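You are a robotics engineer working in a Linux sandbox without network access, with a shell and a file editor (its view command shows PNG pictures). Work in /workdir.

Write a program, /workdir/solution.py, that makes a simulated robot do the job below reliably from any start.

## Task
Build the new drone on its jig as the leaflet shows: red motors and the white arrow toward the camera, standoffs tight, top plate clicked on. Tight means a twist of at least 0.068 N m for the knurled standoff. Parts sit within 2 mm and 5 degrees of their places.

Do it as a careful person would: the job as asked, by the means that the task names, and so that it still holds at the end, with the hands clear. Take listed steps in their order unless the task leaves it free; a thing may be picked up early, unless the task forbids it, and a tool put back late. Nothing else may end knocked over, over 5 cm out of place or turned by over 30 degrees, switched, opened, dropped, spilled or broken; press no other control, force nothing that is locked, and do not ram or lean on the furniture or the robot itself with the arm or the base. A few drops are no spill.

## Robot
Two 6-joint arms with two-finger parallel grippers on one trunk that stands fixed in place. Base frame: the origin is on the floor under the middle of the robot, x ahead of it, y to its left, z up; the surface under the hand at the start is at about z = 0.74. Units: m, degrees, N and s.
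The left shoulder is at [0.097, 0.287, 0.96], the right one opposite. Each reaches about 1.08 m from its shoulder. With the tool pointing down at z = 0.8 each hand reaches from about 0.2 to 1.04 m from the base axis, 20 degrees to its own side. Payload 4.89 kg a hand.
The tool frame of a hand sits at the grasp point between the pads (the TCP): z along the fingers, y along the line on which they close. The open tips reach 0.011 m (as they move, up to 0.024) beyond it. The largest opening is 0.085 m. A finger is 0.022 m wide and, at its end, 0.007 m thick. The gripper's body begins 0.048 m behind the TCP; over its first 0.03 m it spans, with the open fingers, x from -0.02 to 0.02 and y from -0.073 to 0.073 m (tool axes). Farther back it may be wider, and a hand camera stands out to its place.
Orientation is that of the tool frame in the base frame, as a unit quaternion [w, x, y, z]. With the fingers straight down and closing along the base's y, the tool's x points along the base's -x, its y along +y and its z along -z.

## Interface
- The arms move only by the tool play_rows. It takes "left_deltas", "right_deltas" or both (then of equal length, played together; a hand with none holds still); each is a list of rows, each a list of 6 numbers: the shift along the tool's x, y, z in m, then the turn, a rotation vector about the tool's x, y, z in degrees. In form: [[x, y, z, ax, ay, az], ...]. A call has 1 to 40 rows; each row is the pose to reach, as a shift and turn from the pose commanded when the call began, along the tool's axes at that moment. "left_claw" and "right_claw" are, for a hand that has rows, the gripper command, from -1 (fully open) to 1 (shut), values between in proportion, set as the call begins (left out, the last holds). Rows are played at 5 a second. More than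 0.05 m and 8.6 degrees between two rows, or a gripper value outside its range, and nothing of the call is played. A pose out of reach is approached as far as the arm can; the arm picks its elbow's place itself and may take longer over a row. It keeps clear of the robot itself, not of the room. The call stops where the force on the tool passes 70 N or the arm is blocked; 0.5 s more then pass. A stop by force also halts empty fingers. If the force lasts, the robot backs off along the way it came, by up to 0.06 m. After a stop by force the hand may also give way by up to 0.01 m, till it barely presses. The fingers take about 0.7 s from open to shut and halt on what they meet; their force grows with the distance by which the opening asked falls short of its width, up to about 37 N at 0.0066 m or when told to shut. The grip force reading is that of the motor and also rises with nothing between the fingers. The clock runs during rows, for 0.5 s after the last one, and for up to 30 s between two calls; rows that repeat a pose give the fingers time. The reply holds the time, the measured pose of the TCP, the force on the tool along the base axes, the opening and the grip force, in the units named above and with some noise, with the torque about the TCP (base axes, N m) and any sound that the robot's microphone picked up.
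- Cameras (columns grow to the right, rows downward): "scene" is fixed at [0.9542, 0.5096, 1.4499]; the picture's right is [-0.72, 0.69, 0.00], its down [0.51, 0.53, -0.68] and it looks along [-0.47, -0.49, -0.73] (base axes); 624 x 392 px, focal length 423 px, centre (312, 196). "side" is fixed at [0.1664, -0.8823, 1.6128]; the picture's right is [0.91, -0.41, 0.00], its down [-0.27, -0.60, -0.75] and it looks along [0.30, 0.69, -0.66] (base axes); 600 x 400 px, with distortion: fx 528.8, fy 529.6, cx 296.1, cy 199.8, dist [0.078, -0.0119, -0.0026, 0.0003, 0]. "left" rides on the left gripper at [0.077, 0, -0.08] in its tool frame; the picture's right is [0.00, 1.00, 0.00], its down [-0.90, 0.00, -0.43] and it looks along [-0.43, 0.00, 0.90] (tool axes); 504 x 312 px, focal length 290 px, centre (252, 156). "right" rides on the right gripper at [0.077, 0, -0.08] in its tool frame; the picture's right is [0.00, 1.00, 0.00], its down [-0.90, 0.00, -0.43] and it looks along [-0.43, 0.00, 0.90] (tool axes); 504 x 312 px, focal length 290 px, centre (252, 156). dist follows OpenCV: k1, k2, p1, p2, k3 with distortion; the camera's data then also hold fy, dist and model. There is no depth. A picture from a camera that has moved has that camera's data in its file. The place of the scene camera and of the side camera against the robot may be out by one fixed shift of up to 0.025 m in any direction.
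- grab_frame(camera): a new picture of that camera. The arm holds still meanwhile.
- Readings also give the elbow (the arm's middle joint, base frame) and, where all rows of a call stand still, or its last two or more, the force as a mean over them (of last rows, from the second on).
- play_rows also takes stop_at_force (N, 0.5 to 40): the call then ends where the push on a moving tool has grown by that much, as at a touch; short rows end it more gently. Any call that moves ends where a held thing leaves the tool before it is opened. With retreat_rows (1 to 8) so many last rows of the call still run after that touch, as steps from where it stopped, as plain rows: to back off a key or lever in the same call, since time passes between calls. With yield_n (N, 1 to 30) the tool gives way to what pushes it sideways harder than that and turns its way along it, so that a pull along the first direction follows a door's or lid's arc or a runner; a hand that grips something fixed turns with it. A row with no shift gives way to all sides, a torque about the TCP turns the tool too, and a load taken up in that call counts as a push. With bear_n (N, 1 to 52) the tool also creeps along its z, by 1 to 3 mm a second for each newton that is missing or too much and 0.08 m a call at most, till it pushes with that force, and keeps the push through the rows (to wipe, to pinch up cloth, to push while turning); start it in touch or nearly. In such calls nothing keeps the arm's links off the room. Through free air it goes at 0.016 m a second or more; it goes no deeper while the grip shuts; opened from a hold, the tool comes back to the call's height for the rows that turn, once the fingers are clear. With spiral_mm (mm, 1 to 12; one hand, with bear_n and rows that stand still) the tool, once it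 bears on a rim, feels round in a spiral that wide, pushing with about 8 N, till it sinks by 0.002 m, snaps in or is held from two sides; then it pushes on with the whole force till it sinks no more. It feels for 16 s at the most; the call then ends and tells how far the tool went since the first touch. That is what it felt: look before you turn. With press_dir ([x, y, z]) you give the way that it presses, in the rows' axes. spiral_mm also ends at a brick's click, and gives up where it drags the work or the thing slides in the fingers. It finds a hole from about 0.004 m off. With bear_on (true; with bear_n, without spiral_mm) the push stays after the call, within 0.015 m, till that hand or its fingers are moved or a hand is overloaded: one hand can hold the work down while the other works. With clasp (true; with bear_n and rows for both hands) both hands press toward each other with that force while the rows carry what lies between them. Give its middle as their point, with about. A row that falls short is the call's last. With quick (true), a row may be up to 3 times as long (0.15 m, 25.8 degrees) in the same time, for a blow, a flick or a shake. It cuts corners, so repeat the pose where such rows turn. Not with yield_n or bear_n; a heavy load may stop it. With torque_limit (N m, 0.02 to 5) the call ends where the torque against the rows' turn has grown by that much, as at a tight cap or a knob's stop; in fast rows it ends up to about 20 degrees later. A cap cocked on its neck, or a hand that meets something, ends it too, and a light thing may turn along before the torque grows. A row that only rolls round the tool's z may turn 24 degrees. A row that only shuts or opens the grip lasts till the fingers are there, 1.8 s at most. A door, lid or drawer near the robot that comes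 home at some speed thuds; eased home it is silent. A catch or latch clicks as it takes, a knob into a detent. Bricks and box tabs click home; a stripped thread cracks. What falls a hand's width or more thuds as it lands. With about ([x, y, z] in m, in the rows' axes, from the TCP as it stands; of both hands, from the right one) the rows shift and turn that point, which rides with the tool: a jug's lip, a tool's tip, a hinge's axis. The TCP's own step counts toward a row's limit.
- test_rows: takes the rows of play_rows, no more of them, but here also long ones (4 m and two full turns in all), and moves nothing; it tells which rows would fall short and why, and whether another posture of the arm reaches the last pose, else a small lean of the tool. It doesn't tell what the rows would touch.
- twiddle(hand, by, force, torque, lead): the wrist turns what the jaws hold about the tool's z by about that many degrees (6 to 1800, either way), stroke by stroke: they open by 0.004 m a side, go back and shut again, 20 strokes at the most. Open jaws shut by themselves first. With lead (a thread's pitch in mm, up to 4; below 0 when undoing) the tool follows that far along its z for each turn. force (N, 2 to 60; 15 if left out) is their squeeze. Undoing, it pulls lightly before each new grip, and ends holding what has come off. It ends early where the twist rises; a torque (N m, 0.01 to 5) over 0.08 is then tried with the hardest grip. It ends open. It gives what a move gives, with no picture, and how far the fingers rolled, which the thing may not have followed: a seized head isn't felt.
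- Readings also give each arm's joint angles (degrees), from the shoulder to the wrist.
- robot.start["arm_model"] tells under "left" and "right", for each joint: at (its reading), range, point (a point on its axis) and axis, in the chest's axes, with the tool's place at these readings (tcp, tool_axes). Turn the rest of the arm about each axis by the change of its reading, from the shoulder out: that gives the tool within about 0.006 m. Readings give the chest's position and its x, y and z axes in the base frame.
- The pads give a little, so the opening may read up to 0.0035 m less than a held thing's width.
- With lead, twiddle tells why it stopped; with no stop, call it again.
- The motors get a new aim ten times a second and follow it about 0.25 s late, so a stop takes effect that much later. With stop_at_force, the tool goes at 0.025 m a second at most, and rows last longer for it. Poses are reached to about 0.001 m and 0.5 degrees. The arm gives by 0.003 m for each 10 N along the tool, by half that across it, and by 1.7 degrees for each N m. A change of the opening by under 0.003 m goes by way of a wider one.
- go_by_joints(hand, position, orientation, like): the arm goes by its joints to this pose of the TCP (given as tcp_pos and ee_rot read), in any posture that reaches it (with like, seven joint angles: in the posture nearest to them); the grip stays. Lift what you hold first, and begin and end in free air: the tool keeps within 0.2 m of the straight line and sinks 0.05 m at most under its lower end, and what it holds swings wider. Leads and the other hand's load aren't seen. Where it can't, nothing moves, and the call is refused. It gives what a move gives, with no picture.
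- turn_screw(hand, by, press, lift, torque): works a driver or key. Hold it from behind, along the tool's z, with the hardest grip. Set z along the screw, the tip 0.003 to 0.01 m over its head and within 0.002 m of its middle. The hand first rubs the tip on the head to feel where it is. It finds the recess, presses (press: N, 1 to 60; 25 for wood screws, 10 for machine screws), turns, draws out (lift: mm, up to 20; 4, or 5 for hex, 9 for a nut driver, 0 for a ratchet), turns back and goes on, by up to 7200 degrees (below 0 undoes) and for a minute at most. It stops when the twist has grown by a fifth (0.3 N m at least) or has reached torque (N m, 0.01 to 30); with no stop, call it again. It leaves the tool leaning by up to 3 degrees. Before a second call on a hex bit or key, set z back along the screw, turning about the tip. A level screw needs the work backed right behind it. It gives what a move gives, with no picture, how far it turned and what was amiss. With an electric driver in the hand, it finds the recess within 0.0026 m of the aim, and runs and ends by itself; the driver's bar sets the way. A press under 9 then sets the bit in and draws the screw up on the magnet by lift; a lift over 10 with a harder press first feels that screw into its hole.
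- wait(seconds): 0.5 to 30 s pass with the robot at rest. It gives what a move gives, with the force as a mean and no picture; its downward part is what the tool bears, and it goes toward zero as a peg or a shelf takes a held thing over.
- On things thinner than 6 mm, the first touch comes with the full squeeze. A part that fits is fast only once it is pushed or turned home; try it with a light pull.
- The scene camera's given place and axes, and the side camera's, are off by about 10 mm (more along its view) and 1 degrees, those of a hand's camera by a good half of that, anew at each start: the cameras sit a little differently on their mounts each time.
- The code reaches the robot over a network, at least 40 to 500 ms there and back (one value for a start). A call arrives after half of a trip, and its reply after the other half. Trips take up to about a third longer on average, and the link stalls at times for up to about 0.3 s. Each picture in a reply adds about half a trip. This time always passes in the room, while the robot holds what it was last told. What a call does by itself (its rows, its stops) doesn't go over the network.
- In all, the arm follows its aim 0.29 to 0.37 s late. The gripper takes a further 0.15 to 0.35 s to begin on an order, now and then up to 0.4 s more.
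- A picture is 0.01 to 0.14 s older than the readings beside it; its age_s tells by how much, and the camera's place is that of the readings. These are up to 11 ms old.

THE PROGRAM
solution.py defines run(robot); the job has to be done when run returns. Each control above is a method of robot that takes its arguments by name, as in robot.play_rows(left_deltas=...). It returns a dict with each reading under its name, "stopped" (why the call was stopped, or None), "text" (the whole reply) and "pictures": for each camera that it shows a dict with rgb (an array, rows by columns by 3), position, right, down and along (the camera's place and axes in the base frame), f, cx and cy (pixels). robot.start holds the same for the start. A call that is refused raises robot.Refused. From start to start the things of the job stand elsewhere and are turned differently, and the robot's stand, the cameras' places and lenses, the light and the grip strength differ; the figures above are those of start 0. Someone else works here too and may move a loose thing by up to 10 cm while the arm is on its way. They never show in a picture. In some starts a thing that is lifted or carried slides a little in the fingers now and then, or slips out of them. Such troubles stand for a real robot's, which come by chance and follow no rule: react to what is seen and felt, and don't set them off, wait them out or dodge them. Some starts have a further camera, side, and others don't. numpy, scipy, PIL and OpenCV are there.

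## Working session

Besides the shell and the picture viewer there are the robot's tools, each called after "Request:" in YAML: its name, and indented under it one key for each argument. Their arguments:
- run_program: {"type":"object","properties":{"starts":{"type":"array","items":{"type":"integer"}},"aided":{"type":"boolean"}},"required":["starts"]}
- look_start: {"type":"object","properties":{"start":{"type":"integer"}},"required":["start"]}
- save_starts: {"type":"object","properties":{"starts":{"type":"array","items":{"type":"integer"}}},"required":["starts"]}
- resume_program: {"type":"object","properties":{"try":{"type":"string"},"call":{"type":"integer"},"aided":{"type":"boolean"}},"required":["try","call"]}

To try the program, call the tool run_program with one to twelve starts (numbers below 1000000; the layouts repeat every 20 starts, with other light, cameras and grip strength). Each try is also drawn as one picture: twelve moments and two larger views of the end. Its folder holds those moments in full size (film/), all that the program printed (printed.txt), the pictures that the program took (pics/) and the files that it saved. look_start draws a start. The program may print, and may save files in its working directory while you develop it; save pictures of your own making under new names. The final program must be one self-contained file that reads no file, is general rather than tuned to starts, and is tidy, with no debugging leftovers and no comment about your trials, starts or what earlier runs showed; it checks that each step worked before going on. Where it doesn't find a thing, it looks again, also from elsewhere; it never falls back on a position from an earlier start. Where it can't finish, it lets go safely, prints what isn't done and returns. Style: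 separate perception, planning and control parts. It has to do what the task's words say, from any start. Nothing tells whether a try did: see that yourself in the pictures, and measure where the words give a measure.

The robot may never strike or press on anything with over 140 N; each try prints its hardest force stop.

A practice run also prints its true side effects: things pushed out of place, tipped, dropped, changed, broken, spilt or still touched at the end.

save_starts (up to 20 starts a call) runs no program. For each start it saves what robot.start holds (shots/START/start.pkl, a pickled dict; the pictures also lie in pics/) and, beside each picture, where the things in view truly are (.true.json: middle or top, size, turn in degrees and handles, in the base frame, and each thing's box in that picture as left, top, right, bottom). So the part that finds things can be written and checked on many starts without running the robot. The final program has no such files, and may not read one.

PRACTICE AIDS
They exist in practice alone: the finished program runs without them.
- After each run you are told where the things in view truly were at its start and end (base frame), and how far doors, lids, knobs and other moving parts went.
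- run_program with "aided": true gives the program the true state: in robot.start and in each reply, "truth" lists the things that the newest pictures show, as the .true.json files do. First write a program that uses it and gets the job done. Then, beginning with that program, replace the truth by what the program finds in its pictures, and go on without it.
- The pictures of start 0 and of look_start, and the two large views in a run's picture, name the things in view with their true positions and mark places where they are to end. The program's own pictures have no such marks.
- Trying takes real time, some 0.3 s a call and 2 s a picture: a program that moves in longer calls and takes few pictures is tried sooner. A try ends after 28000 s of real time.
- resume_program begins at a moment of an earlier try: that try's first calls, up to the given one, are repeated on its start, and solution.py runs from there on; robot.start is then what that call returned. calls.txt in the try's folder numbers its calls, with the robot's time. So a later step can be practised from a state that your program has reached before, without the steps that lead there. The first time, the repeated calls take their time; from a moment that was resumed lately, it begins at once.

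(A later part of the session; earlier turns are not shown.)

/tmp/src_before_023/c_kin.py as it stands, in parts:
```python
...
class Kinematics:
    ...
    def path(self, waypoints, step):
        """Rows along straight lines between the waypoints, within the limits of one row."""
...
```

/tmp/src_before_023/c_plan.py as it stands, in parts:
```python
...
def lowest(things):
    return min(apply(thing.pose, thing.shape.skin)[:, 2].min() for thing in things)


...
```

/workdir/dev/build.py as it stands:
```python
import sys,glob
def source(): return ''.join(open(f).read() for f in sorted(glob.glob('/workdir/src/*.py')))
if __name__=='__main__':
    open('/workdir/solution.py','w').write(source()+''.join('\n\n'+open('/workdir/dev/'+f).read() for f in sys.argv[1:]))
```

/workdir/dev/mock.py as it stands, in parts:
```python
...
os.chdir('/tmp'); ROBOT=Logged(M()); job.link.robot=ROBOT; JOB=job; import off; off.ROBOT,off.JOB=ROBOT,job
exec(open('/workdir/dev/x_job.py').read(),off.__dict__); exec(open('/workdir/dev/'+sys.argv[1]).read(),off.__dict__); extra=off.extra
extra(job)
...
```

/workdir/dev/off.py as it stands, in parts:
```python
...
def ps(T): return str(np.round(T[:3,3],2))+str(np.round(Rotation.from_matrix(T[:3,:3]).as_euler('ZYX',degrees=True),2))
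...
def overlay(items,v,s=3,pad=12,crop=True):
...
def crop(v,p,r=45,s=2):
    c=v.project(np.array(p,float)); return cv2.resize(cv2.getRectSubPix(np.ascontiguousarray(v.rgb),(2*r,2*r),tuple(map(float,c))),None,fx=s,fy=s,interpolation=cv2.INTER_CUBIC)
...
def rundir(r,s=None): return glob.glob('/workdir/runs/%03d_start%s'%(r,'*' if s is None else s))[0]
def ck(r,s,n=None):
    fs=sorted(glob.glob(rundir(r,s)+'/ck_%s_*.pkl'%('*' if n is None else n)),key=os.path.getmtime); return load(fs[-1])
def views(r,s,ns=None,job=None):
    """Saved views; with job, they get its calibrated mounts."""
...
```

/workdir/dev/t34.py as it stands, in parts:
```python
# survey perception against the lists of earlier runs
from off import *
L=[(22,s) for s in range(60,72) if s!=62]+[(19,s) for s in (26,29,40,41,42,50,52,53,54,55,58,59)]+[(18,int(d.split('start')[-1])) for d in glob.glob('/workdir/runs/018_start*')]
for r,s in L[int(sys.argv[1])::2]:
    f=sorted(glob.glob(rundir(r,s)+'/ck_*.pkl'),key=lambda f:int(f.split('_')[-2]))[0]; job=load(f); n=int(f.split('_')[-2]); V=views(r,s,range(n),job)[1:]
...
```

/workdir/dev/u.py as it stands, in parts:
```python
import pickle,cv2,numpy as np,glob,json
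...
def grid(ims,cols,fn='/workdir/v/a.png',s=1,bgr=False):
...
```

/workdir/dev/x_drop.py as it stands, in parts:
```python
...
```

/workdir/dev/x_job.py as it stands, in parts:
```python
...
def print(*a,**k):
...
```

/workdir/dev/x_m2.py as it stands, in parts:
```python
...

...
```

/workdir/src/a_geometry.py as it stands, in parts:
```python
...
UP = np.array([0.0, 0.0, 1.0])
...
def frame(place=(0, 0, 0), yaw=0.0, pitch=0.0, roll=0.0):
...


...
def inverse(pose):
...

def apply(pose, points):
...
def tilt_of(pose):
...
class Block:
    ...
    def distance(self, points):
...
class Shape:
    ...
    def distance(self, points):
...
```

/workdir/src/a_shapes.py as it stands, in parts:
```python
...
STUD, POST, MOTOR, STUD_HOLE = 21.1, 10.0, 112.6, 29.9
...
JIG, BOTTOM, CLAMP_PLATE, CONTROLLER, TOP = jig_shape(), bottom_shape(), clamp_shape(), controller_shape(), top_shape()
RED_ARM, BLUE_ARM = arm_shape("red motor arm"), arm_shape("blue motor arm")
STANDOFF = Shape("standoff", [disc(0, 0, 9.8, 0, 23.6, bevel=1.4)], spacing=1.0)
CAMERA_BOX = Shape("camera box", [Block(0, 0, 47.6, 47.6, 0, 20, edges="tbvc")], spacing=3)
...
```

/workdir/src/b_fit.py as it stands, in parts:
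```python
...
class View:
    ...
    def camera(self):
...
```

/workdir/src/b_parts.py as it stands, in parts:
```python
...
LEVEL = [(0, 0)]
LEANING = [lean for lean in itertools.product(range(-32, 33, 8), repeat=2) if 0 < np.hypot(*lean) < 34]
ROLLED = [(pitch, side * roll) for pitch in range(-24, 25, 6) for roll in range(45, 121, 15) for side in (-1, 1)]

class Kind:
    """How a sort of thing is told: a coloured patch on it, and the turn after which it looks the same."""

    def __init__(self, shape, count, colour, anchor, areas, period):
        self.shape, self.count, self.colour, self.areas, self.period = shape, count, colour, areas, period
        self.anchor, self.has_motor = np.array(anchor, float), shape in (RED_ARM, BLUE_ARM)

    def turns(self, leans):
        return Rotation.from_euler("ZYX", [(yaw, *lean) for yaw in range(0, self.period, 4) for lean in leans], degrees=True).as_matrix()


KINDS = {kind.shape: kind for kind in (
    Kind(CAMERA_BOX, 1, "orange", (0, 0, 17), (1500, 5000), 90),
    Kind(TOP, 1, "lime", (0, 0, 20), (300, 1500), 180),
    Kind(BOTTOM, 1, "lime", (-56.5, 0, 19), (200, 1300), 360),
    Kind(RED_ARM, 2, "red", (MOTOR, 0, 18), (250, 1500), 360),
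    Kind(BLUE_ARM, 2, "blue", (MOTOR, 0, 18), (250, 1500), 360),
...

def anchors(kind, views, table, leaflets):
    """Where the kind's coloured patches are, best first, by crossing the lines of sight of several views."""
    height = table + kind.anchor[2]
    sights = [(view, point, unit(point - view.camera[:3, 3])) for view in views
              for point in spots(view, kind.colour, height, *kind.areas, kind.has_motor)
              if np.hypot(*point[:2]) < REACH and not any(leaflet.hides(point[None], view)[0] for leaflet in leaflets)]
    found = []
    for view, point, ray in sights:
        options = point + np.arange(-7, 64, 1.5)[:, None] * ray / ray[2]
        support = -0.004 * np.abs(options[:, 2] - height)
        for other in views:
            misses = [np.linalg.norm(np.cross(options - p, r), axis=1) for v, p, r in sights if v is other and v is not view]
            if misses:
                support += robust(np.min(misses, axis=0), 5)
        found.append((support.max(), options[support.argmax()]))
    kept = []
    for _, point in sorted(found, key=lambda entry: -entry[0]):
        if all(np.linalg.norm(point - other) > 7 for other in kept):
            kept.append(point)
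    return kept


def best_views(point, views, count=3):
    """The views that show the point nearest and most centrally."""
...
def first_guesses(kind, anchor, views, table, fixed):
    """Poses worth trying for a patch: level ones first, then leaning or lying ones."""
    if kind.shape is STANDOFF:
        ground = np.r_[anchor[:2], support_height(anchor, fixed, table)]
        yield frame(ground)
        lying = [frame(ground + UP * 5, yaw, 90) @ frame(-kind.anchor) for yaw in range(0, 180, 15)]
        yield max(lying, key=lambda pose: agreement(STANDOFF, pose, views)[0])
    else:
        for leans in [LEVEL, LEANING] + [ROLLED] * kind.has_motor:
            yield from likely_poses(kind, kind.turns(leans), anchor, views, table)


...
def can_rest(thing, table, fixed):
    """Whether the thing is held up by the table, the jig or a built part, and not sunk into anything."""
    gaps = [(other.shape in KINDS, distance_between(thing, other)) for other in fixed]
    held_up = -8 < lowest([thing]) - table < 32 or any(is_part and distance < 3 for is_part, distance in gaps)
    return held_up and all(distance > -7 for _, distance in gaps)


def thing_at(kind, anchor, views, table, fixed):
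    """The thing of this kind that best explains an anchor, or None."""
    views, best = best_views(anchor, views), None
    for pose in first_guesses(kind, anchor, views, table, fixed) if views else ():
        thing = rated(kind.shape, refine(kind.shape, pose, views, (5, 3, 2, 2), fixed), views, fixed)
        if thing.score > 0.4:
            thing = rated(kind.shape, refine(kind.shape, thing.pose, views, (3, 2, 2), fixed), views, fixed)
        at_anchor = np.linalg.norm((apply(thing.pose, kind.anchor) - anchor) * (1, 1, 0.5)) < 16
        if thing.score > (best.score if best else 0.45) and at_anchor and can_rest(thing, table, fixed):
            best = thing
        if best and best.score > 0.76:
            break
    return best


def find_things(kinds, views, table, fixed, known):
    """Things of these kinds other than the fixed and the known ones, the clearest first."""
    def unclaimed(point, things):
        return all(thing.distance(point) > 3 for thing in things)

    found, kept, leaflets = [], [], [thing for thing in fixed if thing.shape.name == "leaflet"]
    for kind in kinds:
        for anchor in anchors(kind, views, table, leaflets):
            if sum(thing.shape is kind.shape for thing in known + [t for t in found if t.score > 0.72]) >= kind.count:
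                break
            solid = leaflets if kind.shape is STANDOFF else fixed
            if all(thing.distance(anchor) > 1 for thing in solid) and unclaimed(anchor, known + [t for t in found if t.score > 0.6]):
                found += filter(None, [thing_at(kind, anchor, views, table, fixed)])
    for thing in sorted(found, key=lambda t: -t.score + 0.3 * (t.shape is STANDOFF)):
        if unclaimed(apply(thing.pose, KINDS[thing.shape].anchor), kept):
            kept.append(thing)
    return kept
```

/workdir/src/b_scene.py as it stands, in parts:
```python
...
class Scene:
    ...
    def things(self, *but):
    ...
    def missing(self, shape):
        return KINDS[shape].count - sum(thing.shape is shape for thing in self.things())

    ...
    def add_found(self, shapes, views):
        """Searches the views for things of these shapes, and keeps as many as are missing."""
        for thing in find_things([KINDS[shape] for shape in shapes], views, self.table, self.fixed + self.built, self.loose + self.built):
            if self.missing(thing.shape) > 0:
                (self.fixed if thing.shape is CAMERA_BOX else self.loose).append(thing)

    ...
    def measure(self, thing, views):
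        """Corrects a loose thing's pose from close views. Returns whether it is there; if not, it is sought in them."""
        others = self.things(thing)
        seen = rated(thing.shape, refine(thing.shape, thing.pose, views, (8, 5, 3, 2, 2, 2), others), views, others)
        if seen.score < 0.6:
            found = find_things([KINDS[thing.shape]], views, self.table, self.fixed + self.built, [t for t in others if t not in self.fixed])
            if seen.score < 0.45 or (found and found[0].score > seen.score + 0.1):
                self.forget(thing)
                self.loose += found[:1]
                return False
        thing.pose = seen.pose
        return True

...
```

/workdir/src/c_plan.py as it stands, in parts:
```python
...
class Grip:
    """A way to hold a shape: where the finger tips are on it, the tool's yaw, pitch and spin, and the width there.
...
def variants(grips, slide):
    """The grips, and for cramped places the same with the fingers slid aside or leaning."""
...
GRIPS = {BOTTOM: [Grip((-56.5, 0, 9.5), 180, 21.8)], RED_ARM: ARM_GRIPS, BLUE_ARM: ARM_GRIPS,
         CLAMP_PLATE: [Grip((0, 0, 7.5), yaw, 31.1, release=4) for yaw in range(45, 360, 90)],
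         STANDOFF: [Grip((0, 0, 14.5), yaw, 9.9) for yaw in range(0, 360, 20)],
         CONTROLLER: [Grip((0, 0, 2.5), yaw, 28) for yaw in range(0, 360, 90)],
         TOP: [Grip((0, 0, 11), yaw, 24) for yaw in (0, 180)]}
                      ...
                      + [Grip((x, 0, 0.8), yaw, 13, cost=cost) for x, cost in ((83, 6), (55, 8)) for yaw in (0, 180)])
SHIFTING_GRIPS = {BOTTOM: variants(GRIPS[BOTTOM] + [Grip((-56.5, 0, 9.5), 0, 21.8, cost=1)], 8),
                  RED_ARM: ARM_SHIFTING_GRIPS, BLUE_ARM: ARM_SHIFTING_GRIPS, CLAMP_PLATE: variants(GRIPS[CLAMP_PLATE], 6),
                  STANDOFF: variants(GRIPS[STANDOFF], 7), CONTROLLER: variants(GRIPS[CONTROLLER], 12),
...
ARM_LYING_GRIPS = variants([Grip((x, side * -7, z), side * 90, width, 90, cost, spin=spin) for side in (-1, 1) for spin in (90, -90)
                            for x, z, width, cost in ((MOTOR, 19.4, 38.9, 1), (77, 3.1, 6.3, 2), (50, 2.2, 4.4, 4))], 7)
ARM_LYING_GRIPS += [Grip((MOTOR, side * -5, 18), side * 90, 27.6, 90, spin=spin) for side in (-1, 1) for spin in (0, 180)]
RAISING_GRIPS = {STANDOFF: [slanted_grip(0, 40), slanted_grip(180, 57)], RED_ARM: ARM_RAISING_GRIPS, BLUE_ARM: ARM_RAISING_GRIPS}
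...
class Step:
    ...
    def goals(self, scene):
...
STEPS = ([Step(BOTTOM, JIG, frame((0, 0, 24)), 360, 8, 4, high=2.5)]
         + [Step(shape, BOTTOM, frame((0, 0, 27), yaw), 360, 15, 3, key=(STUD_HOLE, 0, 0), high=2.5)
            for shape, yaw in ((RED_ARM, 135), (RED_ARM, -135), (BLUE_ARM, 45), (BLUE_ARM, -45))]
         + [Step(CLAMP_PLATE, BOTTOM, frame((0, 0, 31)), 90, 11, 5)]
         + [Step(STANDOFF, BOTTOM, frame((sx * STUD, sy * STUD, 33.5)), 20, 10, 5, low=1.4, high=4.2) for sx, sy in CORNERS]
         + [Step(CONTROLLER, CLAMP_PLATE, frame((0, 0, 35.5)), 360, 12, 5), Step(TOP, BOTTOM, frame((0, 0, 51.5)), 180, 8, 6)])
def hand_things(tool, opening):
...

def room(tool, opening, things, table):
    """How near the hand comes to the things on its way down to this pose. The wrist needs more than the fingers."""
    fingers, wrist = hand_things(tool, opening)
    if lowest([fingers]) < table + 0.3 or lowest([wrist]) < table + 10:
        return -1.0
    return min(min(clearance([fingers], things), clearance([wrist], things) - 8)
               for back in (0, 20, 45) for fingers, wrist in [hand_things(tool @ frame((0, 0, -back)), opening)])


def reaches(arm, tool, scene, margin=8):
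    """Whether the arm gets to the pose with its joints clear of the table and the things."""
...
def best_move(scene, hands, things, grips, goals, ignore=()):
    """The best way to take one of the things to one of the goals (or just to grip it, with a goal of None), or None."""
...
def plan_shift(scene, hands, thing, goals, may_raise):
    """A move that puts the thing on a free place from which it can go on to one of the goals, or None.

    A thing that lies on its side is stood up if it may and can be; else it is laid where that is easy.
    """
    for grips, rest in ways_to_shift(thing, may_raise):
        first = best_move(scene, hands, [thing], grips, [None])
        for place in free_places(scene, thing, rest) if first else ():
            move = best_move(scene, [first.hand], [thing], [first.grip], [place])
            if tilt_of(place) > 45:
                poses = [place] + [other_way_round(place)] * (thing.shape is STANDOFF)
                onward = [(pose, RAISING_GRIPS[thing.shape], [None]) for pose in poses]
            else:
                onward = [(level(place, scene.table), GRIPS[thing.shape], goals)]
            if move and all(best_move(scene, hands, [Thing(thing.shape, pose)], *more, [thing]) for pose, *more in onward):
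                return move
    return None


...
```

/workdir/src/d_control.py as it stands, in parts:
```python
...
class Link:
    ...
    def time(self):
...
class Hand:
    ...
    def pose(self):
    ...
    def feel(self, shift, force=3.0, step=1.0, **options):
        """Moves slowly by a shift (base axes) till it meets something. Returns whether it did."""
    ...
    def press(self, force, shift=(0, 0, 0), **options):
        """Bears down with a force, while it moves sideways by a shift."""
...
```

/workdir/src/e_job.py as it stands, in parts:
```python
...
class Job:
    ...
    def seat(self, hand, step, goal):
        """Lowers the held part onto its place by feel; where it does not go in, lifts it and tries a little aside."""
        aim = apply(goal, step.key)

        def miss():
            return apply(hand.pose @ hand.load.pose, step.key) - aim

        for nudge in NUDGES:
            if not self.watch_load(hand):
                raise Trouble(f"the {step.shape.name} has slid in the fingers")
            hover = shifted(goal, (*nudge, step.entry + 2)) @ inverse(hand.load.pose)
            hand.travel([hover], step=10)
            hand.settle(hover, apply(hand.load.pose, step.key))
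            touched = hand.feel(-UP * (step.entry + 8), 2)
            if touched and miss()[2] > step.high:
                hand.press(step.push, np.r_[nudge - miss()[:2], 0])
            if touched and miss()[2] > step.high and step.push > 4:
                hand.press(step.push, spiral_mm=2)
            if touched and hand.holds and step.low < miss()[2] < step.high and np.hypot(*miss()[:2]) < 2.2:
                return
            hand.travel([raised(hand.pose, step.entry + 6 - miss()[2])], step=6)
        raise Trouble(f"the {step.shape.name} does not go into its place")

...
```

```bash
cd /workdir; python3 - <<'E'
def sub(f,a,b):
    s=open(f).read(); assert s.count(a)==1,(f,a,s.count(a)); open(f,'w').write(s.replace(a,b))
sub('src/c_plan.py','''SHIFTING_GRIPS = {BOTTOM: variants(GRIPS[BOTTOM] + [Grip((-56.5, 0, 9.5), 0, 21.8, cost=1)], 8),
                  RED_ARM''','''BOTTOM_SHIFTING_GRIPS = (variants(GRIPS[BOTTOM] + [Grip((-56.5, 0, 9.5), 0, 21.8, cost=1)], 8)
                         + [Grip((0, 0, 8), yaw, 63.6, cost=2) for yaw in range(45, 360, 90)]
                         + [Grip((58.2, 0.6, 8), yaw, 15.2, cost=3) for yaw in (0, 180)])
SHIFTING_GRIPS = {BOTTOM: BOTTOM_SHIFTING_GRIPS, RED_ARM''')
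E
cat > dev/t44.py <<'E'
from off import *
def show(m,sc): return m and (m.hand.side,ps(m.grip.pose),m.grip.width,round(room(m.thing.pose@m.grip.pose,m.grip.openings[0],sc.things(m.thing),sc.table),1),m.goal is not None and ps(inverse(sc.jig)@m.goal))
job=ck(23,87); sc=job.scene; hands=list(job.hands.values())
b=[t for t in sc.loose if t.shape is BOTTOM][0]; b.pose=sc.jig@frame((-27.77,52.26,6.65),11.86,.47,-.38)
t0=time.time(); print(show(plan_shift(sc,hands,b,STEPS[0].goals(sc),True),sc),time.time()-t0)
job=ck(23,75); sc=job.scene; V=views(23,75,range(188,215),job); print([v.n for v in V])
sc.loose=[t for t in sc.loose if t.shape is not BOTTOM]; sc.add_found([BOTTOM],V[:3]); print([(ps(inverse(sc.jig)@t.pose),t.score) for t in sc.loose if t.shape is BOTTOM])
ims=[v.rgb for v in V[:3]]
job=ck(23,91); sc=job.scene; hands=list(job.hands.values())
b=min([t for t in sc.loose if t.shape is BLUE_ARM],key=lambda t:np.linalg.norm(apply(inverse(sc.jig),t.pose[:3,3])-(25,139,0))); b.pose=sc.jig@frame((-9.73,53.05,16.38),-.67,-11.08,137.9)
V=views(23,91,range(205,230),job); print([v.n for v in V]); ims+=[overlay([(BLUE_ARM,b.pose)],v,1,crop=False) for v in V[-3:]]
t0=time.time(); print(show(plan_shift(sc,hands,b,STEPS[3].goals(sc),True),sc),time.time()-t0)
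grid(ims,3)
E
cd dev; python3 t44.py
```

```text
('left', '[58.2   0.6  32.47][180.   0. 180.]', 15.2, np.float64(4.9), '[ 70.26 195.15   0.  ][29.99  0.    0.  ]') 1.9080870151519775
[193, 195, 197, 199, 201, 203, 205, 208, 210, 212, 214]
[]
[209, 217, 219, 221, 223, 225, 227]
None 3.087388277053833
```

View /workdir/v/a.png

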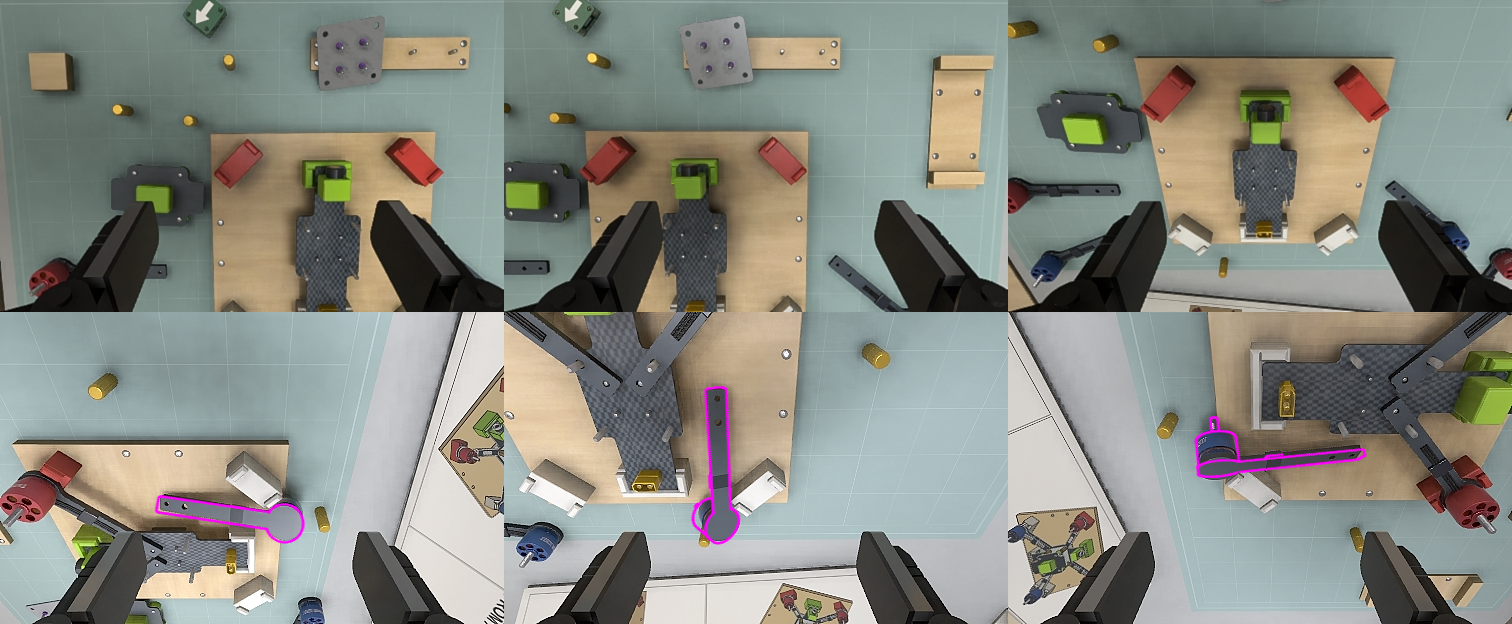

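```bash
cd /workdir; for s in 72 74 82 88; do echo == $s; grep -nE "^(FORCED|SEARCH)" runs/023_start$s/log.txt | uniq | cut -c1-130 | head -14; ls runs/023_start$s/ck* | tr '\n' ' ' | sed 's|runs/023_start..||g'; echo; done; cat dev/t40.py
```

```text
== 72
118:FORCED DROP bottom plate 6 16 [-57.35  69.48  66.87][-7.18 -2.45  5.51]
123:SEARCH bottom plate [531.1  23.  838.2]
214:SEARCH bottom plate None
291:SEARCH bottom plate None
368:SEARCH bottom plate None
445:SEARCH bottom plate None
522:SEARCH bottom plate None
/ck_55_137.3.pkl 
== 74
92:SEARCH bottom plate [565.9 235.7 830.6]
204:SEARCH red motor arm [704.2 352.4 825.1]
315:FORCED DROP blue motor arm 16 19 [ 0.42  0.31 71.31][-44.82  -0.16   0.04]
320:SEARCH blue motor arm [722.2 -25.  847.3]
698:FORCED DROP flight controller 3 7 [ -64.88 -165.19   44.59][119.99   0.04   0.11]
703:SEARCH flight controller [ 586.9 -125.2  810.2]
754:FORCED DROP flight controller 11 22 [-30.33 -33.44  85.5 ][30.92 -0.18 -0.11]
759:SEARCH flight controller [615.5  16.6 851.6]
849:SEARCH flight controller None
926:SEARCH flight controller None
1003:SEARCH flight controller None
1080:SEARCH flight controller None
/ck_105_185.0.pkl /ck_136_234.4.pkl /ck_190_328.1.pkl /ck_218_372.4.pkl /ck_271_471.9.pkl /ck_302_533.0.pkl /ck_348_715.2.pkl /ck_389_919.8.pkl /ck_434_1113.2.pkl /ck_501_1345.6.pkl /ck_55_106.2.pkl 
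== 82
174:FORCED DROP red motor arm 14 17 [ 0.37 -0.   72.68][-135.15    0.04   -0.22]
179:SEARCH red motor arm [ 620.2 -125.8  848.7]
282:FORCED DROP blue motor arm 2 5 [-0.15 -0.02 72.61][44.81 -0.23  0.  ]
287:SEARCH blue motor arm [771.9  25.9 848.8]
402:FORCED DROP clamp plate 8 18 [-55.32 -48.95  84.1 ][ 0.74 -0.13  0.33]
407:SEARCH clamp plate [640.7 -99.  856.1]
498:SEARCH clamp plate None
575:SEARCH clamp plate None
652:SEARCH clamp plate None
729:SEARCH clamp plate None
806:SEARCH clamp plate None
883:SEARCH clamp plate None
/ck_116_247.7.pkl /ck_170_360.7.pkl /ck_246_511.4.pkl /ck_273_563.3.pkl /ck_53_120.9.pkl /ck_86_188.1.pkl 
== 88
276:FORCED DROP blue motor arm 12 18 [-1.04  1.09 73.41][45.05  0.06 -0.38]
281:SEARCH blue motor arm [671.2 127.7 848.8]
354:FORCED DROP blue motor arm 2 13 [  46.93 -121.88   69.79][28.26  7.64  2.98]
359:SEARCH blue motor arm [738.5 -17.8 832.4]
387:FORCED DROP blue motor arm 5 9 [  49.83 -258.53   50.79][60.09 -4.12 90.13]
392:SEARCH blue motor arm [ 716.5 -121.4  818.2]
498:FORCED DROP clamp plate 5 16 [-81.54 -48.68  84.6 ][88.81 -0.05  0.16]
503:SEARCH clamp plate [515.1   1.7 856. ]
597:SEARCH clamp plate None
674:SEARCH clamp plate None
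751:SEARCH clamp plate None
828:SEARCH clamp plate None
905:SEARCH clamp plate None
982:SEARCH clamp plate None
/ck_125_234.1.pkl /ck_155_281.4.pkl /ck_193_337.1.pkl /ck_250_425.0.pkl /ck_361_607.9.pkl /ck_55_109.4.pkl 
from off import *
E={72:(570,109,754),74:(636,-34,753),75:(641,-50,779),76:(494,194,760),82:(507,-102,747),87:(617,52,760),88:(440,42,750),91:(757,43,749)}
out=[]
for s,p in E.items():
    job=ck(23,s); ns=sorted(int(os.path.basename(f)[:-4]) for f in glob.glob(rundir(23,s)+'/v/*.pkl'))[-(45 if s in(72,74,82,88,76) else 7):]
    p=np.array(p,float); B=best_views(p,views(23,s,ns,job),12); r=50 if s in (74,82,88) else 110
    second=max(B,key=lambda v:np.linalg.norm(v.camera[:3,3]-B[0].camera[:3,3]))
    out+=[cv2.resize(crop(v,p,r,1),(330,330),interpolation=cv2.INTER_CUBIC) for v in (B[0],second)]
grid(out,4)
```

```bash
cd /workdir/dev; cat > t45.py <<'E'
from off import *
E={72:(570,109,754),74:(636,-34,753),82:(507,-102,747),88:(440,42,750)}
out=[]
for s,p in E.items():
    job=ck(23,s); ns=sorted(int(os.path.basename(f)[:-4]) for f in glob.glob(rundir(23,s)+'/v/*.pkl'))[-45:]
    p=np.array(p,float); B=best_views(p,views(23,s,ns,job),12); r=60 if s in (74,82,88) else 110
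    second=max(B,key=lambda v:np.linalg.norm(v.camera[:3,3]-B[0].camera[:3,3]))
    out+=[cv2.resize(crop(v,p,r,1),(330,330),interpolation=cv2.INTER_CUBIC) for v in (B[0],second)]
grid(out,4)
E
python3 t45.py
```

```text
(no output)
```

View /workdir/v/a.png

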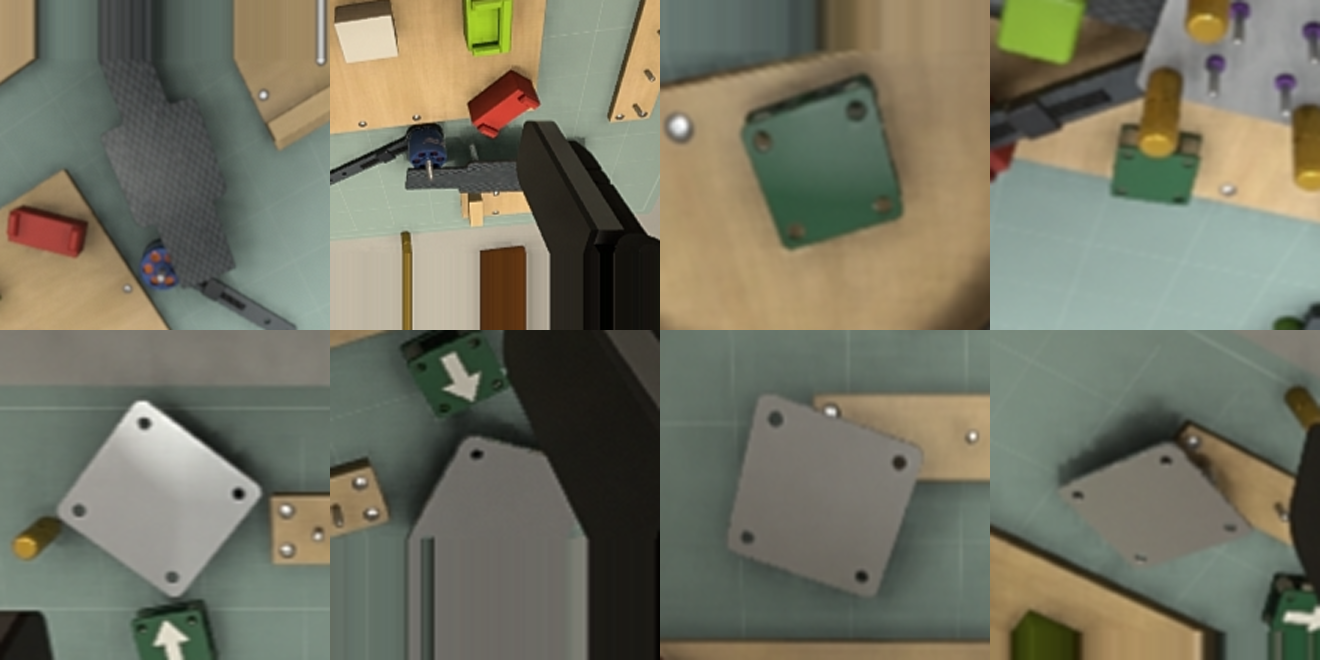

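```bash
cd /workdir; python3 - <<'E'
def sub(f,a,b):
    s=open(f).read(); assert s.count(a)==1,(f,a,s.count(a)); open(f,'w').write(s.replace(a,b))
s=open('src/b_parts.py').read()
a=s.index('class Kind:'); b=s.index('def anchors(')
s=s[:a]+'''class Cue:
    """How a thing is told: a coloured patch at its anchor, the turn after which it looks the same, and how it may rest."""

    def __init__(self, shape, colour, anchor, areas, period, rests=(LEVEL, LEANING)):
        self.shape, self.colour, self.anchor = shape, colour, np.array(anchor, float)
        self.areas, self.period, self.rests = areas, period, rests

    def turns(self, leans):
        return Rotation.from_euler("ZYX", [(yaw, *lean) for yaw in range(0, self.period, 4) for lean in leans], degrees=True).as_matrix()


COUNTS = {CAMERA_BOX: 1, TOP: 1, BOTTOM: 1, RED_ARM: 2, BLUE_ARM: 2, CLAMP_PLATE: 1, CONTROLLER: 1, STANDOFF: 4}
CUES = [Cue(CAMERA_BOX, "orange", (0, 0, 17), (1500, 5000), 90),
        Cue(TOP, "lime", (0, 0, 20), (300, 1500), 180),
        Cue(BOTTOM, "lime", (-56.5, 0, 19), (200, 1300), 360),
        Cue(BOTTOM, "brass", (58.2, 0.6, 12), (60, 450), 360),
        Cue(RED_ARM, "red", (MOTOR, 0, 18), (250, 1500), 360, (LEVEL, LEANING, ROLLED)),
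        Cue(BLUE_ARM, "blue", (MOTOR, 0, 18), (250, 1500), 360, (LEVEL, LEANING, ROLLED)),
        Cue(CLAMP_PLATE, "purple", (0, 0, 3), (1200, 4000), 90),
        Cue(CONTROLLER, "white", (-0.5, 0, 10.6), (85, 260), 360),
        Cue(STANDOFF, "brass", (0, 0, 12), (35, 450), 360)]


'''+s[b:]
a=s.index('def find_things(')
s=s[:a]+'''def find_things(shapes, views, table, fixed, known):
    """Things of these shapes other than the fixed and the known ones, the clearest first."""
    def unclaimed(point, things):
        return all(thing.distance(point) > 3 for thing in things)

    def found_above(score):
        return known + [thing for thing, _ in found if thing.score > score]

    def wanted(shape):
        return shape in shapes and sum(thing.shape is shape for thing in found_above(0.72)) < COUNTS[shape]

    found, kept, leaflets = [], [], [thing for thing in fixed if thing.shape.name == "leaflet"]
    for cue in CUES:
        solid = leaflets if cue.shape is STANDOFF else fixed
        for anchor in anchors(cue, views, table, leaflets) if wanted(cue.shape) else ():
            if wanted(cue.shape) and all(thing.distance(anchor) > 1 for thing in solid) and unclaimed(anchor, found_above(0.6)):
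                thing = thing_at(cue, anchor, views, table, fixed)
                found += [(thing, apply(thing.pose, cue.anchor))] if thing else []
    for thing, anchor in sorted(found, key=lambda entry: 0.3 * (entry[0].shape is STANDOFF) - entry[0].score):
        if unclaimed(anchor, kept):
            kept.append(thing)
    return kept
'''
s=s.replace('kind.has_motor)\n','paired=ROLLED in cue.rests)\n').replace('[LEVEL, LEANING] + [ROLLED] * kind.has_motor','cue.rests').replace('in KINDS','in COUNTS')
s=s.replace("the kind's","the cue's").replace("The thing of this kind that best explains an anchor","The thing that best explains a cue at an anchor")
import re
s=re.sub(r'\bkind\b','cue',s)
open('src/b_parts.py','w').write(s)
sub('src/b_scene.py','KINDS[shape].count','COUNTS[shape]')
sub('src/b_scene.py','[KINDS[shape] for shape in shapes]','shapes')
sub('src/b_scene.py','[KINDS[thing.shape]]','[thing.shape]')
s=open('src/e_job.py').read().replace('KINDS','COUNTS'); open('src/e_job.py','w').write(s)
for f in ('dev/x_job.py','dev/t34.py'):
    s=open(f).read().replace('KINDS','COUNTS'); open(f,'w').write(s)

sub('src/c_plan.py','''ARM_LYING_GRIPS += [Grip((MOTOR, side * -5, 18), side * 90, 27.6, 90, spin=spin) for side in (-1, 1) for spin in (0, 180)]''',
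'''ARM_LYING_GRIPS += [Grip((MOTOR, side * y, z), side * 90, 27.6, pitch, cost, spin=spin) for side in (-1, 1) for spin in (0, 180)
                    for y, z, pitch, cost in ((-5, 18, 90, 0), (-2, 22, 112, 2), (3.5, 25.5, 135, 3))]''')
sub('src/c_plan.py','''def room(tool, opening, things, table):
    """How near the hand comes to the things on its way down to this pose. The wrist needs more than the fingers."""
    fingers, wrist = hand_things(tool, opening)
    if lowest([fingers]) < table + 0.3 or lowest([wrist]) < table + 10:
        return -1.0
''','''def clears(tool, opening, table):
    fingers, wrist = hand_things(tool, opening)
    return lowest([fingers]) > table + 0.3 and lowest([wrist]) > table + 10


def room(tool, opening, things, table):
    """How near the hand comes to the things on its way down to this pose. The wrist needs more than the fingers."""
    if not clears(tool, opening, table):
        return -1.0
''')
sub('src/c_plan.py','''        first = best_move(scene, hands, [thing], grips, [None])
''','''        first = best_move(scene, hands, [thing], [grip for grip in grips if clears(rest @ grip.pose, grip.openings[1], 0)], [None])
''')
sub('src/e_job.py','''            touched = hand.feel(-UP * (step.entry + 8), 2)
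            if touched and miss()[2] > step.high:
                hand.press(step.push, np.r_[nudge - miss()[:2], 0])
''','''            touched, height = hand.feel(-UP * (step.entry + 8), 2), np.inf
            while touched and step.high < miss()[2] < height - 1.5:
                height = miss()[2]
                hand.press(step.push, np.r_[nudge - miss()[:2], 0])
''')
E
grep -n "KINDS" src/*.py dev/x_*.py dev/mock.py; cd dev; python3 t44.py; python3 t37.py
```

```text
dev/x_1.py:68:    job.scene=Scene(job.scene.jig,V); job.scene.add_found(KINDS,V)
dev/x_m2.py:1:exec(open('/workdir/dev/x_drop.py').read()); DROP_P={s:1 for s in KINDS}
dev/x_pre.py:6:    log('MISSING',[s.name for s in KINDS if job.scene.missing(s)>0])
('left', '[58.2   0.6  32.47][180.   0. 180.]', 15.2, np.float64(4.9), '[ 70.26 195.15   0.  ][29.99  0.    0.  ]') 2.1915626525878906
[193, 195, 197, 199, 201, 203, 205, 208, 210, 212, 214]
[]
[209, 217, 219, 221, 223, 225, 227]
None 2.8695621490478516
shift bottom plate 16 self clearance min 4.4 0
shift red motor arm 64 self clearance min 4.5 0
shift blue motor arm 64 self clearance min 4.5 0
shift clamp plate 20 self clearance min 4.4 0
shift standoff 90 self clearance min 4.6 0
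shift flight controller 20 self clearance min 4.6 0
shift top plate 20 self clearance min 2.4 0
lying standoff 16 self clearance min 4.7 0
lying red motor arm 72 self clearance min 1.8 0
lying blue motor arm 72 self clearance min 1.8 0
raise standoff 2 self clearance min 4.6 0
raise red motor arm 6 self clearance min 3.1 0
raise blue motor arm 6 self clearance min 3.1 0
('right', 'A', '[104.79  17.95  19.4 ][20. -0. 90.]', 38.9, np.float64(2.3), '[ 116.86 -263.15    6.6 ][119.98  -4.    90.  ]') 2.3226351737976074
('right', 'A', '[112.6   18.22  23.79][ -90.  -76. -180.]', 27.6, np.float64(14.9), '[ 125.88 -258.14    6.7 ][119.98   0.    28.  ]') 2.911789894104004
```

```bash
cd /workdir/dev; sed -i 's/KINDS/COUNTS/' x_m2.py; cat > t46.py <<'E'
from off import *
job=ck(23,75); sc=job.scene; V=views(23,75,range(188,215),job)
sc.loose=[t for t in sc.loose if t.shape is not BOTTOM]
for n in (3,7):
  for c in CUES[2:4]:
    print(c.colour,[np.round(apply(inverse(sc.jig),a),1) for a in anchors(c,V[:n],sc.table,[])])
  F=find_things([BOTTOM],V[:n],sc.table,sc.fixed,sc.loose); print([(ps(inverse(sc.jig)@t.pose),t.score) for t in F])
job=ck(23,91); sc=job.scene; hands=list(job.hands.values())
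b=min([t for t in sc.loose if t.shape is BLUE_ARM],key=lambda t:np.linalg.norm(apply(inverse(sc.jig),t.pose[:3,3])-(25,139,0))); b.pose=sc.jig@frame((-9.73,53.05,16.38),-.67,-11.08,137.9)
for g in ARM_LYING_GRIPS:
    tool=b.pose@g.pose
    if tool[2,2]<-0.5: print(ps(g.pose),round(180-tilt_of(tool)),{o.shape.name:round(room(tool,g.openings[0],[o],sc.table),1) for o in sc.things(b) if room(tool,g.openings[0],[o],sc.table)<6},[reaches(h.arm,tool,sc) for h in hands])
E
python3 t46.py | cut -c1-230
```

```text
lime [array([ -49.6, -150.5,   24. ])]
brass [array([-115.1, -121.3,   12.5]), array([-165.9,  -85.4,   14. ]), array([-125.8, -181.9,   12.5]), array([76.7,  1.1, 12.5]), array([140.7, -47.1,  12.5])]
[]
lime [array([ -46.5, -154.1,   18. ]), array([-64.2,  -1.4,  28.5])]
brass [array([-115.1, -120.7,   14. ]), array([54.3,  0.6, 35. ]), array([138.8, -46.8,  14. ]), array([-165.9,  -85.4,   14. ]), array([-125.7, -181.2,   14. ])]
[('[-4.27  0.14 26.43][-0.18  2.41 -0.08]', 0.677256151927478)]
[112.6   15.83  19.4 ][180.   0. -90.] 49 {'jig': -1.0, 'rack': -1.0, 'stand': -1.0, 'block': -1.0, 'leaflet': -1.0, 'camera box': -1.0, 'blue motor arm': -1.0, 'clamp plate': -1.0, 'flight controller': -1.0, 'top plate': -1.0, 's
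[77.   17.44  3.1 ][180.   0. -90.] 49 {'jig': np.float64(-5.6), 'bottom plate': np.float64(-10.9), 'red motor arm': np.float64(-2.6)} [True, True]
[50.   17.39  2.2 ][180.   0. -90.] 49 {'jig': np.float64(-5.5), 'bottom plate': np.float64(-10.4), 'red motor arm': np.float64(-2.3)} [True, True]
[112.6   15.83  19.4 ][-0.  0. 90.] 49 {'jig': -1.0, 'rack': -1.0, 'stand': -1.0, 'block': -1.0, 'leaflet': -1.0, 'camera box': -1.0, 'blue motor arm': -1.0, 'clamp plate': -1.0, 'flight controller': -1.0, 'top plate': -1.0, 'stan
[77.   17.44  3.1 ][-0.  0. 90.] 49 {'jig': np.float64(-5.6), 'bottom plate': np.float64(-10.9)} [True, True]
[50.   17.39  2.2 ][-0.  0. 90.] 49 {'jig': np.float64(-5.5), 'bottom plate': np.float64(-10.4), 'red motor arm': np.float64(0.1)} [True, True]
[119.6   15.83  19.4 ][180.   0. -90.] 49 {'jig': -1.0, 'rack': -1.0, 'stand': -1.0, 'block': -1.0, 'leaflet': -1.0, 'camera box': -1.0, 'blue motor arm': -1.0, 'clamp plate': -1.0, 'flight controller': -1.0, 'top plate': -1.0, 's
[104.79  17.95  19.4 ][-160.   -0.  -90.] 56 {'jig': -1.0, 'rack': -1.0, 'stand': -1.0, 'block': -1.0, 'leaflet': -1.0, 'camera box': -1.0, 'blue motor arm': -1.0, 'clamp plate': -1.0, 'flight controller': -1.0, 'top plate': -1.0,
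[105.6   15.83  19.4 ][180.   0. -90.] 49 {'jig': -1.0, 'rack': -1.0, 'stand': -1.0, 'block': -1.0, 'leaflet': -1.0, 'camera box': -1.0, 'blue motor arm': -1.0, 'clamp plate': -1.0, 'flight controller': -1.0, 'top plate': -1.0, 's
[120.41  17.95  19.4 ][160.  -0. -90.] 47 {'jig': -1.0, 'rack': -1.0, 'stand': -1.0, 'block': -1.0, 'leaflet': -1.0, 'camera box': -1.0, 'blue motor arm': -1.0, 'clamp plate': -1.0, 'flight controller': -1.0, 'top plate': -1.0, 's
[84.   17.44  3.1 ][180.   0. -90.] 49 {'jig': np.float64(-6.1), 'bottom plate': np.float64(-10.7), 'red motor arm': np.float64(-2.0)} [True, True]
[68.64 19.47  3.1 ][-160.   -0.  -90.] 56 {'jig': -1.0, 'rack': -1.0, 'stand': -1.0, 'block': -1.0, 'leaflet': -1.0, 'camera box': -1.0, 'blue motor arm': -1.0, 'clamp plate': -1.0, 'flight controller': -1.0, 'top plate': -1.0, 's
[70.   17.44  3.1 ][180.   0. -90.] 49 {'jig': np.float64(-4.2), 'bottom plate': np.float64(-11.2), 'red motor arm': np.float64(-2.6)} [True, True]
[85.36 19.47  3.1 ][160.  -0. -90.] 47 {'jig': np.float64(-6.1), 'bottom plate': np.float64(-3.3)} [True, False]
[57.   17.39  2.2 ][180.   0. -90.] 49 {'jig': np.float64(-4.1), 'bottom plate': np.float64(-9.5), 'red motor arm': np.float64(-2.0)} [True, True]
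[41.66 19.42  2.2 ][-160.   -0.  -90.] 56 {'jig': -1.0, 'rack': -1.0, 'stand': -1.0, 'block': -1.0, 'leaflet': -1.0, 'camera box': -1.0, 'blue motor arm': -1.0, 'clamp plate': -1.0, 'flight controller': -1.0, 'top plate': -1.0, 's
[43.   17.39  2.2 ][180.   0. -90.] 49 {'jig': -1.0, 'rack': -1.0, 'stand': -1.0, 'block': -1.0, 'leaflet': -1.0, 'camera box': -1.0, 'blue motor arm': -1.0, 'clamp plate': -1.0, 'flight controller': -1.0, 'top plate': -1.0, 'stan
[58.34 19.42  2.2 ][160.  -0. -90.] 47 {'jig': np.float64(-5.2), 'bottom plate': np.float64(-11.2)} [True, False]
[105.6   15.83  19.4 ][-0.  0. 90.] 49 {'jig': -1.0, 'rack': -1.0, 'stand': -1.0, 'block': -1.0, 'leaflet': -1.0, 'camera box': -1.0, 'blue motor arm': -1.0, 'clamp plate': -1.0, 'flight controller': -1.0, 'top plate': -1.0, 'stan
[120.41  17.95  19.4 ][-20.   0.  90.] 47 {'jig': -1.0, 'rack': -1.0, 'stand': -1.0, 'block': -1.0, 'leaflet': -1.0, 'camera box': -1.0, 'blue motor arm': -1.0, 'clamp plate': -1.0, 'flight controller': -1.0, 'top plate': -1.0, 's
[119.6   15.83  19.4 ][-0.  0. 90.] 49 {'jig': -1.0, 'rack': -1.0, 'stand': -1.0, 'block': -1.0, 'leaflet': -1.0, 'camera box': -1.0, 'blue motor arm': -1.0, 'clamp plate': -1.0, 'flight controller': -1.0, 'top plate': -1.0, 'stan
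[104.79  17.95  19.4 ][20. -0. 90.] 56 {'jig': -1.0, 'rack': -1.0, 'stand': -1.0, 'block': -1.0, 'leaflet': -1.0, 'camera box': -1.0, 'blue motor arm': -1.0, 'clamp plate': -1.0, 'flight controller': -1.0, 'top plate': -1.0, 'stan
[70.   17.44  3.1 ][-0.  0. 90.] 49 {'jig': np.float64(-4.2), 'bottom plate': np.float64(-11.2), 'red motor arm': np.float64(5.1)} [True, True]
[85.36 19.47  3.1 ][-20.   0.  90.] 47 {'jig': np.float64(-6.1), 'bottom plate': np.float64(-3.3)} [False, False]
[84.   17.44  3.1 ][-0.  0. 90.] 49 {'jig': np.float64(-6.1), 'bottom plate': np.float64(-10.7)} [True, True]
[68.64 19.47  3.1 ][20. -0. 90.] 56 {'jig': -1.0, 'rack': -1.0, 'stand': -1.0, 'block': -1.0, 'leaflet': -1.0, 'camera box': -1.0, 'blue motor arm': -1.0, 'clamp plate': -1.0, 'flight controller': -1.0, 'top plate': -1.0, 'standof
[43.   17.39  2.2 ][-0.  0. 90.] 49 {'jig': -1.0, 'rack': -1.0, 'stand': -1.0, 'block': -1.0, 'leaflet': -1.0, 'camera box': -1.0, 'blue motor arm': -1.0, 'clamp plate': -1.0, 'flight controller': -1.0, 'top plate': -1.0, 'standof
[58.34 19.42  2.2 ][-20.   0.  90.] 47 {'jig': np.float64(-5.2), 'bottom plate': np.float64(-11.2)} [False, False]
[57.   17.39  2.2 ][-0.  0. 90.] 49 {'jig': np.float64(-4.1), 'bottom plate': np.float64(-9.5), 'red motor arm': np.float64(1.4)} [True, True]
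[41.66 19.42  2.2 ][20. -0. 90.] 56 {'jig': -1.0, 'rack': -1.0, 'stand': -1.0, 'block': -1.0, 'leaflet': -1.0, 'camera box': -1.0, 'blue motor arm': -1.0, 'clamp plate': -1.0, 'flight controller': -1.0, 'top plate': -1.0, 'standof
[112.6   18.93  18.  ][ 90. -90.   0.] 49 {'jig': -1.0, 'rack': -1.0, 'stand': -1.0, 'block': -1.0, 'leaflet': -1.0, 'camera box': -1.0, 'blue motor arm': -1.0, 'clamp plate': -1.0, 'flight controller': -1.0, 'top plate': -1.0, 's
[112.6   20.18  13.04][ 90. -68.   0.] 28 {'jig': np.float64(-2.8), 'standoff': np.float64(3.7), 'bottom plate': np.float64(-3.5)} [True, True]
[112.6   20.42   8.58][ 90. -45.   0.] 11 {'jig': np.float64(-2.8), 'bottom plate': np.float64(4.5)} [True, True]
[112.6   18.93  18.  ][-90.  90.   0.] 49 {'jig': np.float64(-10.0), 'standoff': np.float64(1.7), 'bottom plate': np.float64(-10.8)} [True, True]
[112.6   20.18  13.04][-90.  68.  -0.] 28 {'jig': np.float64(-2.8), 'standoff': np.float64(3.7), 'bottom plate': np.float64(-3.5)} [True, True]
[112.6   20.42   8.58][-90.  45.   0.] 11 {'jig': np.float64(-2.8), 'bottom plate': np.float64(4.5)} [True, True]
```

```bash
cd /workdir/dev; sed -i 's/^L=\[(22,s)/L=[(23,s) for s in (72,73,74,75,76,77,78,79,82,87,88,91)]+[(22,s)/' t34.py; (OMP_NUM_THREADS=1 python3 t34.py 0 > /tmp/a0 2>&1 & OMP_NUM_THREADS=1 python3 t34.py 1 > /tmp/a1 2>&1; wait); cat /tmp/a0 /tmp/a1 | sed 's/np.float64//g' | cut -c1-190
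```

```text
Still running in the background as job /tmp/bash_jobs.1000/30a2dbb2ac2c (pid 8031).
```

```bash
cat /tmp/a0 /tmp/a1 | sed 's/np.float64//g' | cut -c1-190
```

```text
23 72 12 12 5 5 min 0.59 [] 41s [0.79, 0.83]
23 74 12 12 6 6 min 0.67 [] 46s [0.77, 0.8]
23 76 12 12 6 6 min 0.68 [('bottom plate', '[-155.27  142.98    7.39][-98.14  -3.28 -13.8 ]', 0.68)] 44s [0.74, 0.82]
23 78 12 12 6 6 min 0.67 [] 54s [0.8, 0.82]
23 82 12 12 6 6 min 0.64 [] 23s [0.81, 0.83]
23 88 12 12 6 6 min 0.68 [] 27s [0.78, 0.82]
22 60 12 12 6 6 min 0.75 [] 11s [0.83, 0.83]
22 63 12 12 6 6 min 0.70 [] 23s [0.8, 0.8]
22 65 12 12 6 6 min 0.70 [] 40s [0.83, 0.79]
22 67 12 12 6 6 min 0.74 [] 27s [0.8, 0.77]
22 69 12 12 6 6 min 0.63 [] 44s [0.77, 0.81]
22 71 12 12 6 6 min 0.66 [] 35s [0.84, 0.8]
19 29 12 12 6 6 min 0.64 [] 33s [0.76, 0.82]
19 41 12 12 6 6 min 0.74 [] 23s [0.83, 0.81]
19 50 12 12 6 6 min 0.70 [] 36s [0.81, 0.83]
19 53 12 12 6 6 min 0.66 [] 15s [0.81, 0.81]
19 55 12 12 6 6 min 0.70 [] 39s [0.78, 0.81]
23 73 12 12 6 6 min 0.65 [] 16s [0.83, 0.8]
23 75 12 12 6 6 min 0.71 [] 30s [0.83, 0.8]
23 77 12 12 5 5 min 0.65 [] 49s [0.8, 0.83]
23 79 11 11 6 6 min 0.76 [] 65s [0.81, 0.79]
23 87 12 12 6 6 min 0.73 [] 17s [0.8, 0.82]
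23 91 12 12 6 6 min 0.70 [] 33s [0.85, 0.84]
22 61 12 12 6 6 min 0.71 [] 23s [0.76, 0.79]
22 64 12 12 6 6 min 0.72 [] 8s [0.82, 0.81]
22 66 12 12 6 6 min 0.67 [] 34s [0.81, 0.8]
22 68 12 12 6 6 min 0.67 [] 17s [0.79, 0.82]
22 70 11 11 6 6 min 0.70 [] 24s [0.83, 0.82]
19 26 12 12 6 6 min 0.65 [] 28s [0.77, 0.82]
19 40 12 12 6 6 min 0.73 [] 21s [0.84, 0.79]
19 42 12 12 6 6 min 0.68 [] 23s [0.81, 0.82]
19 52 12 12 6 6 min 0.59 [] 31s [0.79, 0.81]
19 54 12 12 6 6 min 0.71 [] 23s [0.79, 0.81]
19 58 12 12 6 6 min 0.67 [] 77s [0.77, 0.82]
18 31 12 12 6 6 min 0.64 [] 30s [0.82, 0.84]
18 32 12 12 6 6 min 0.59 [] 28s [0.83, 0.83]
```

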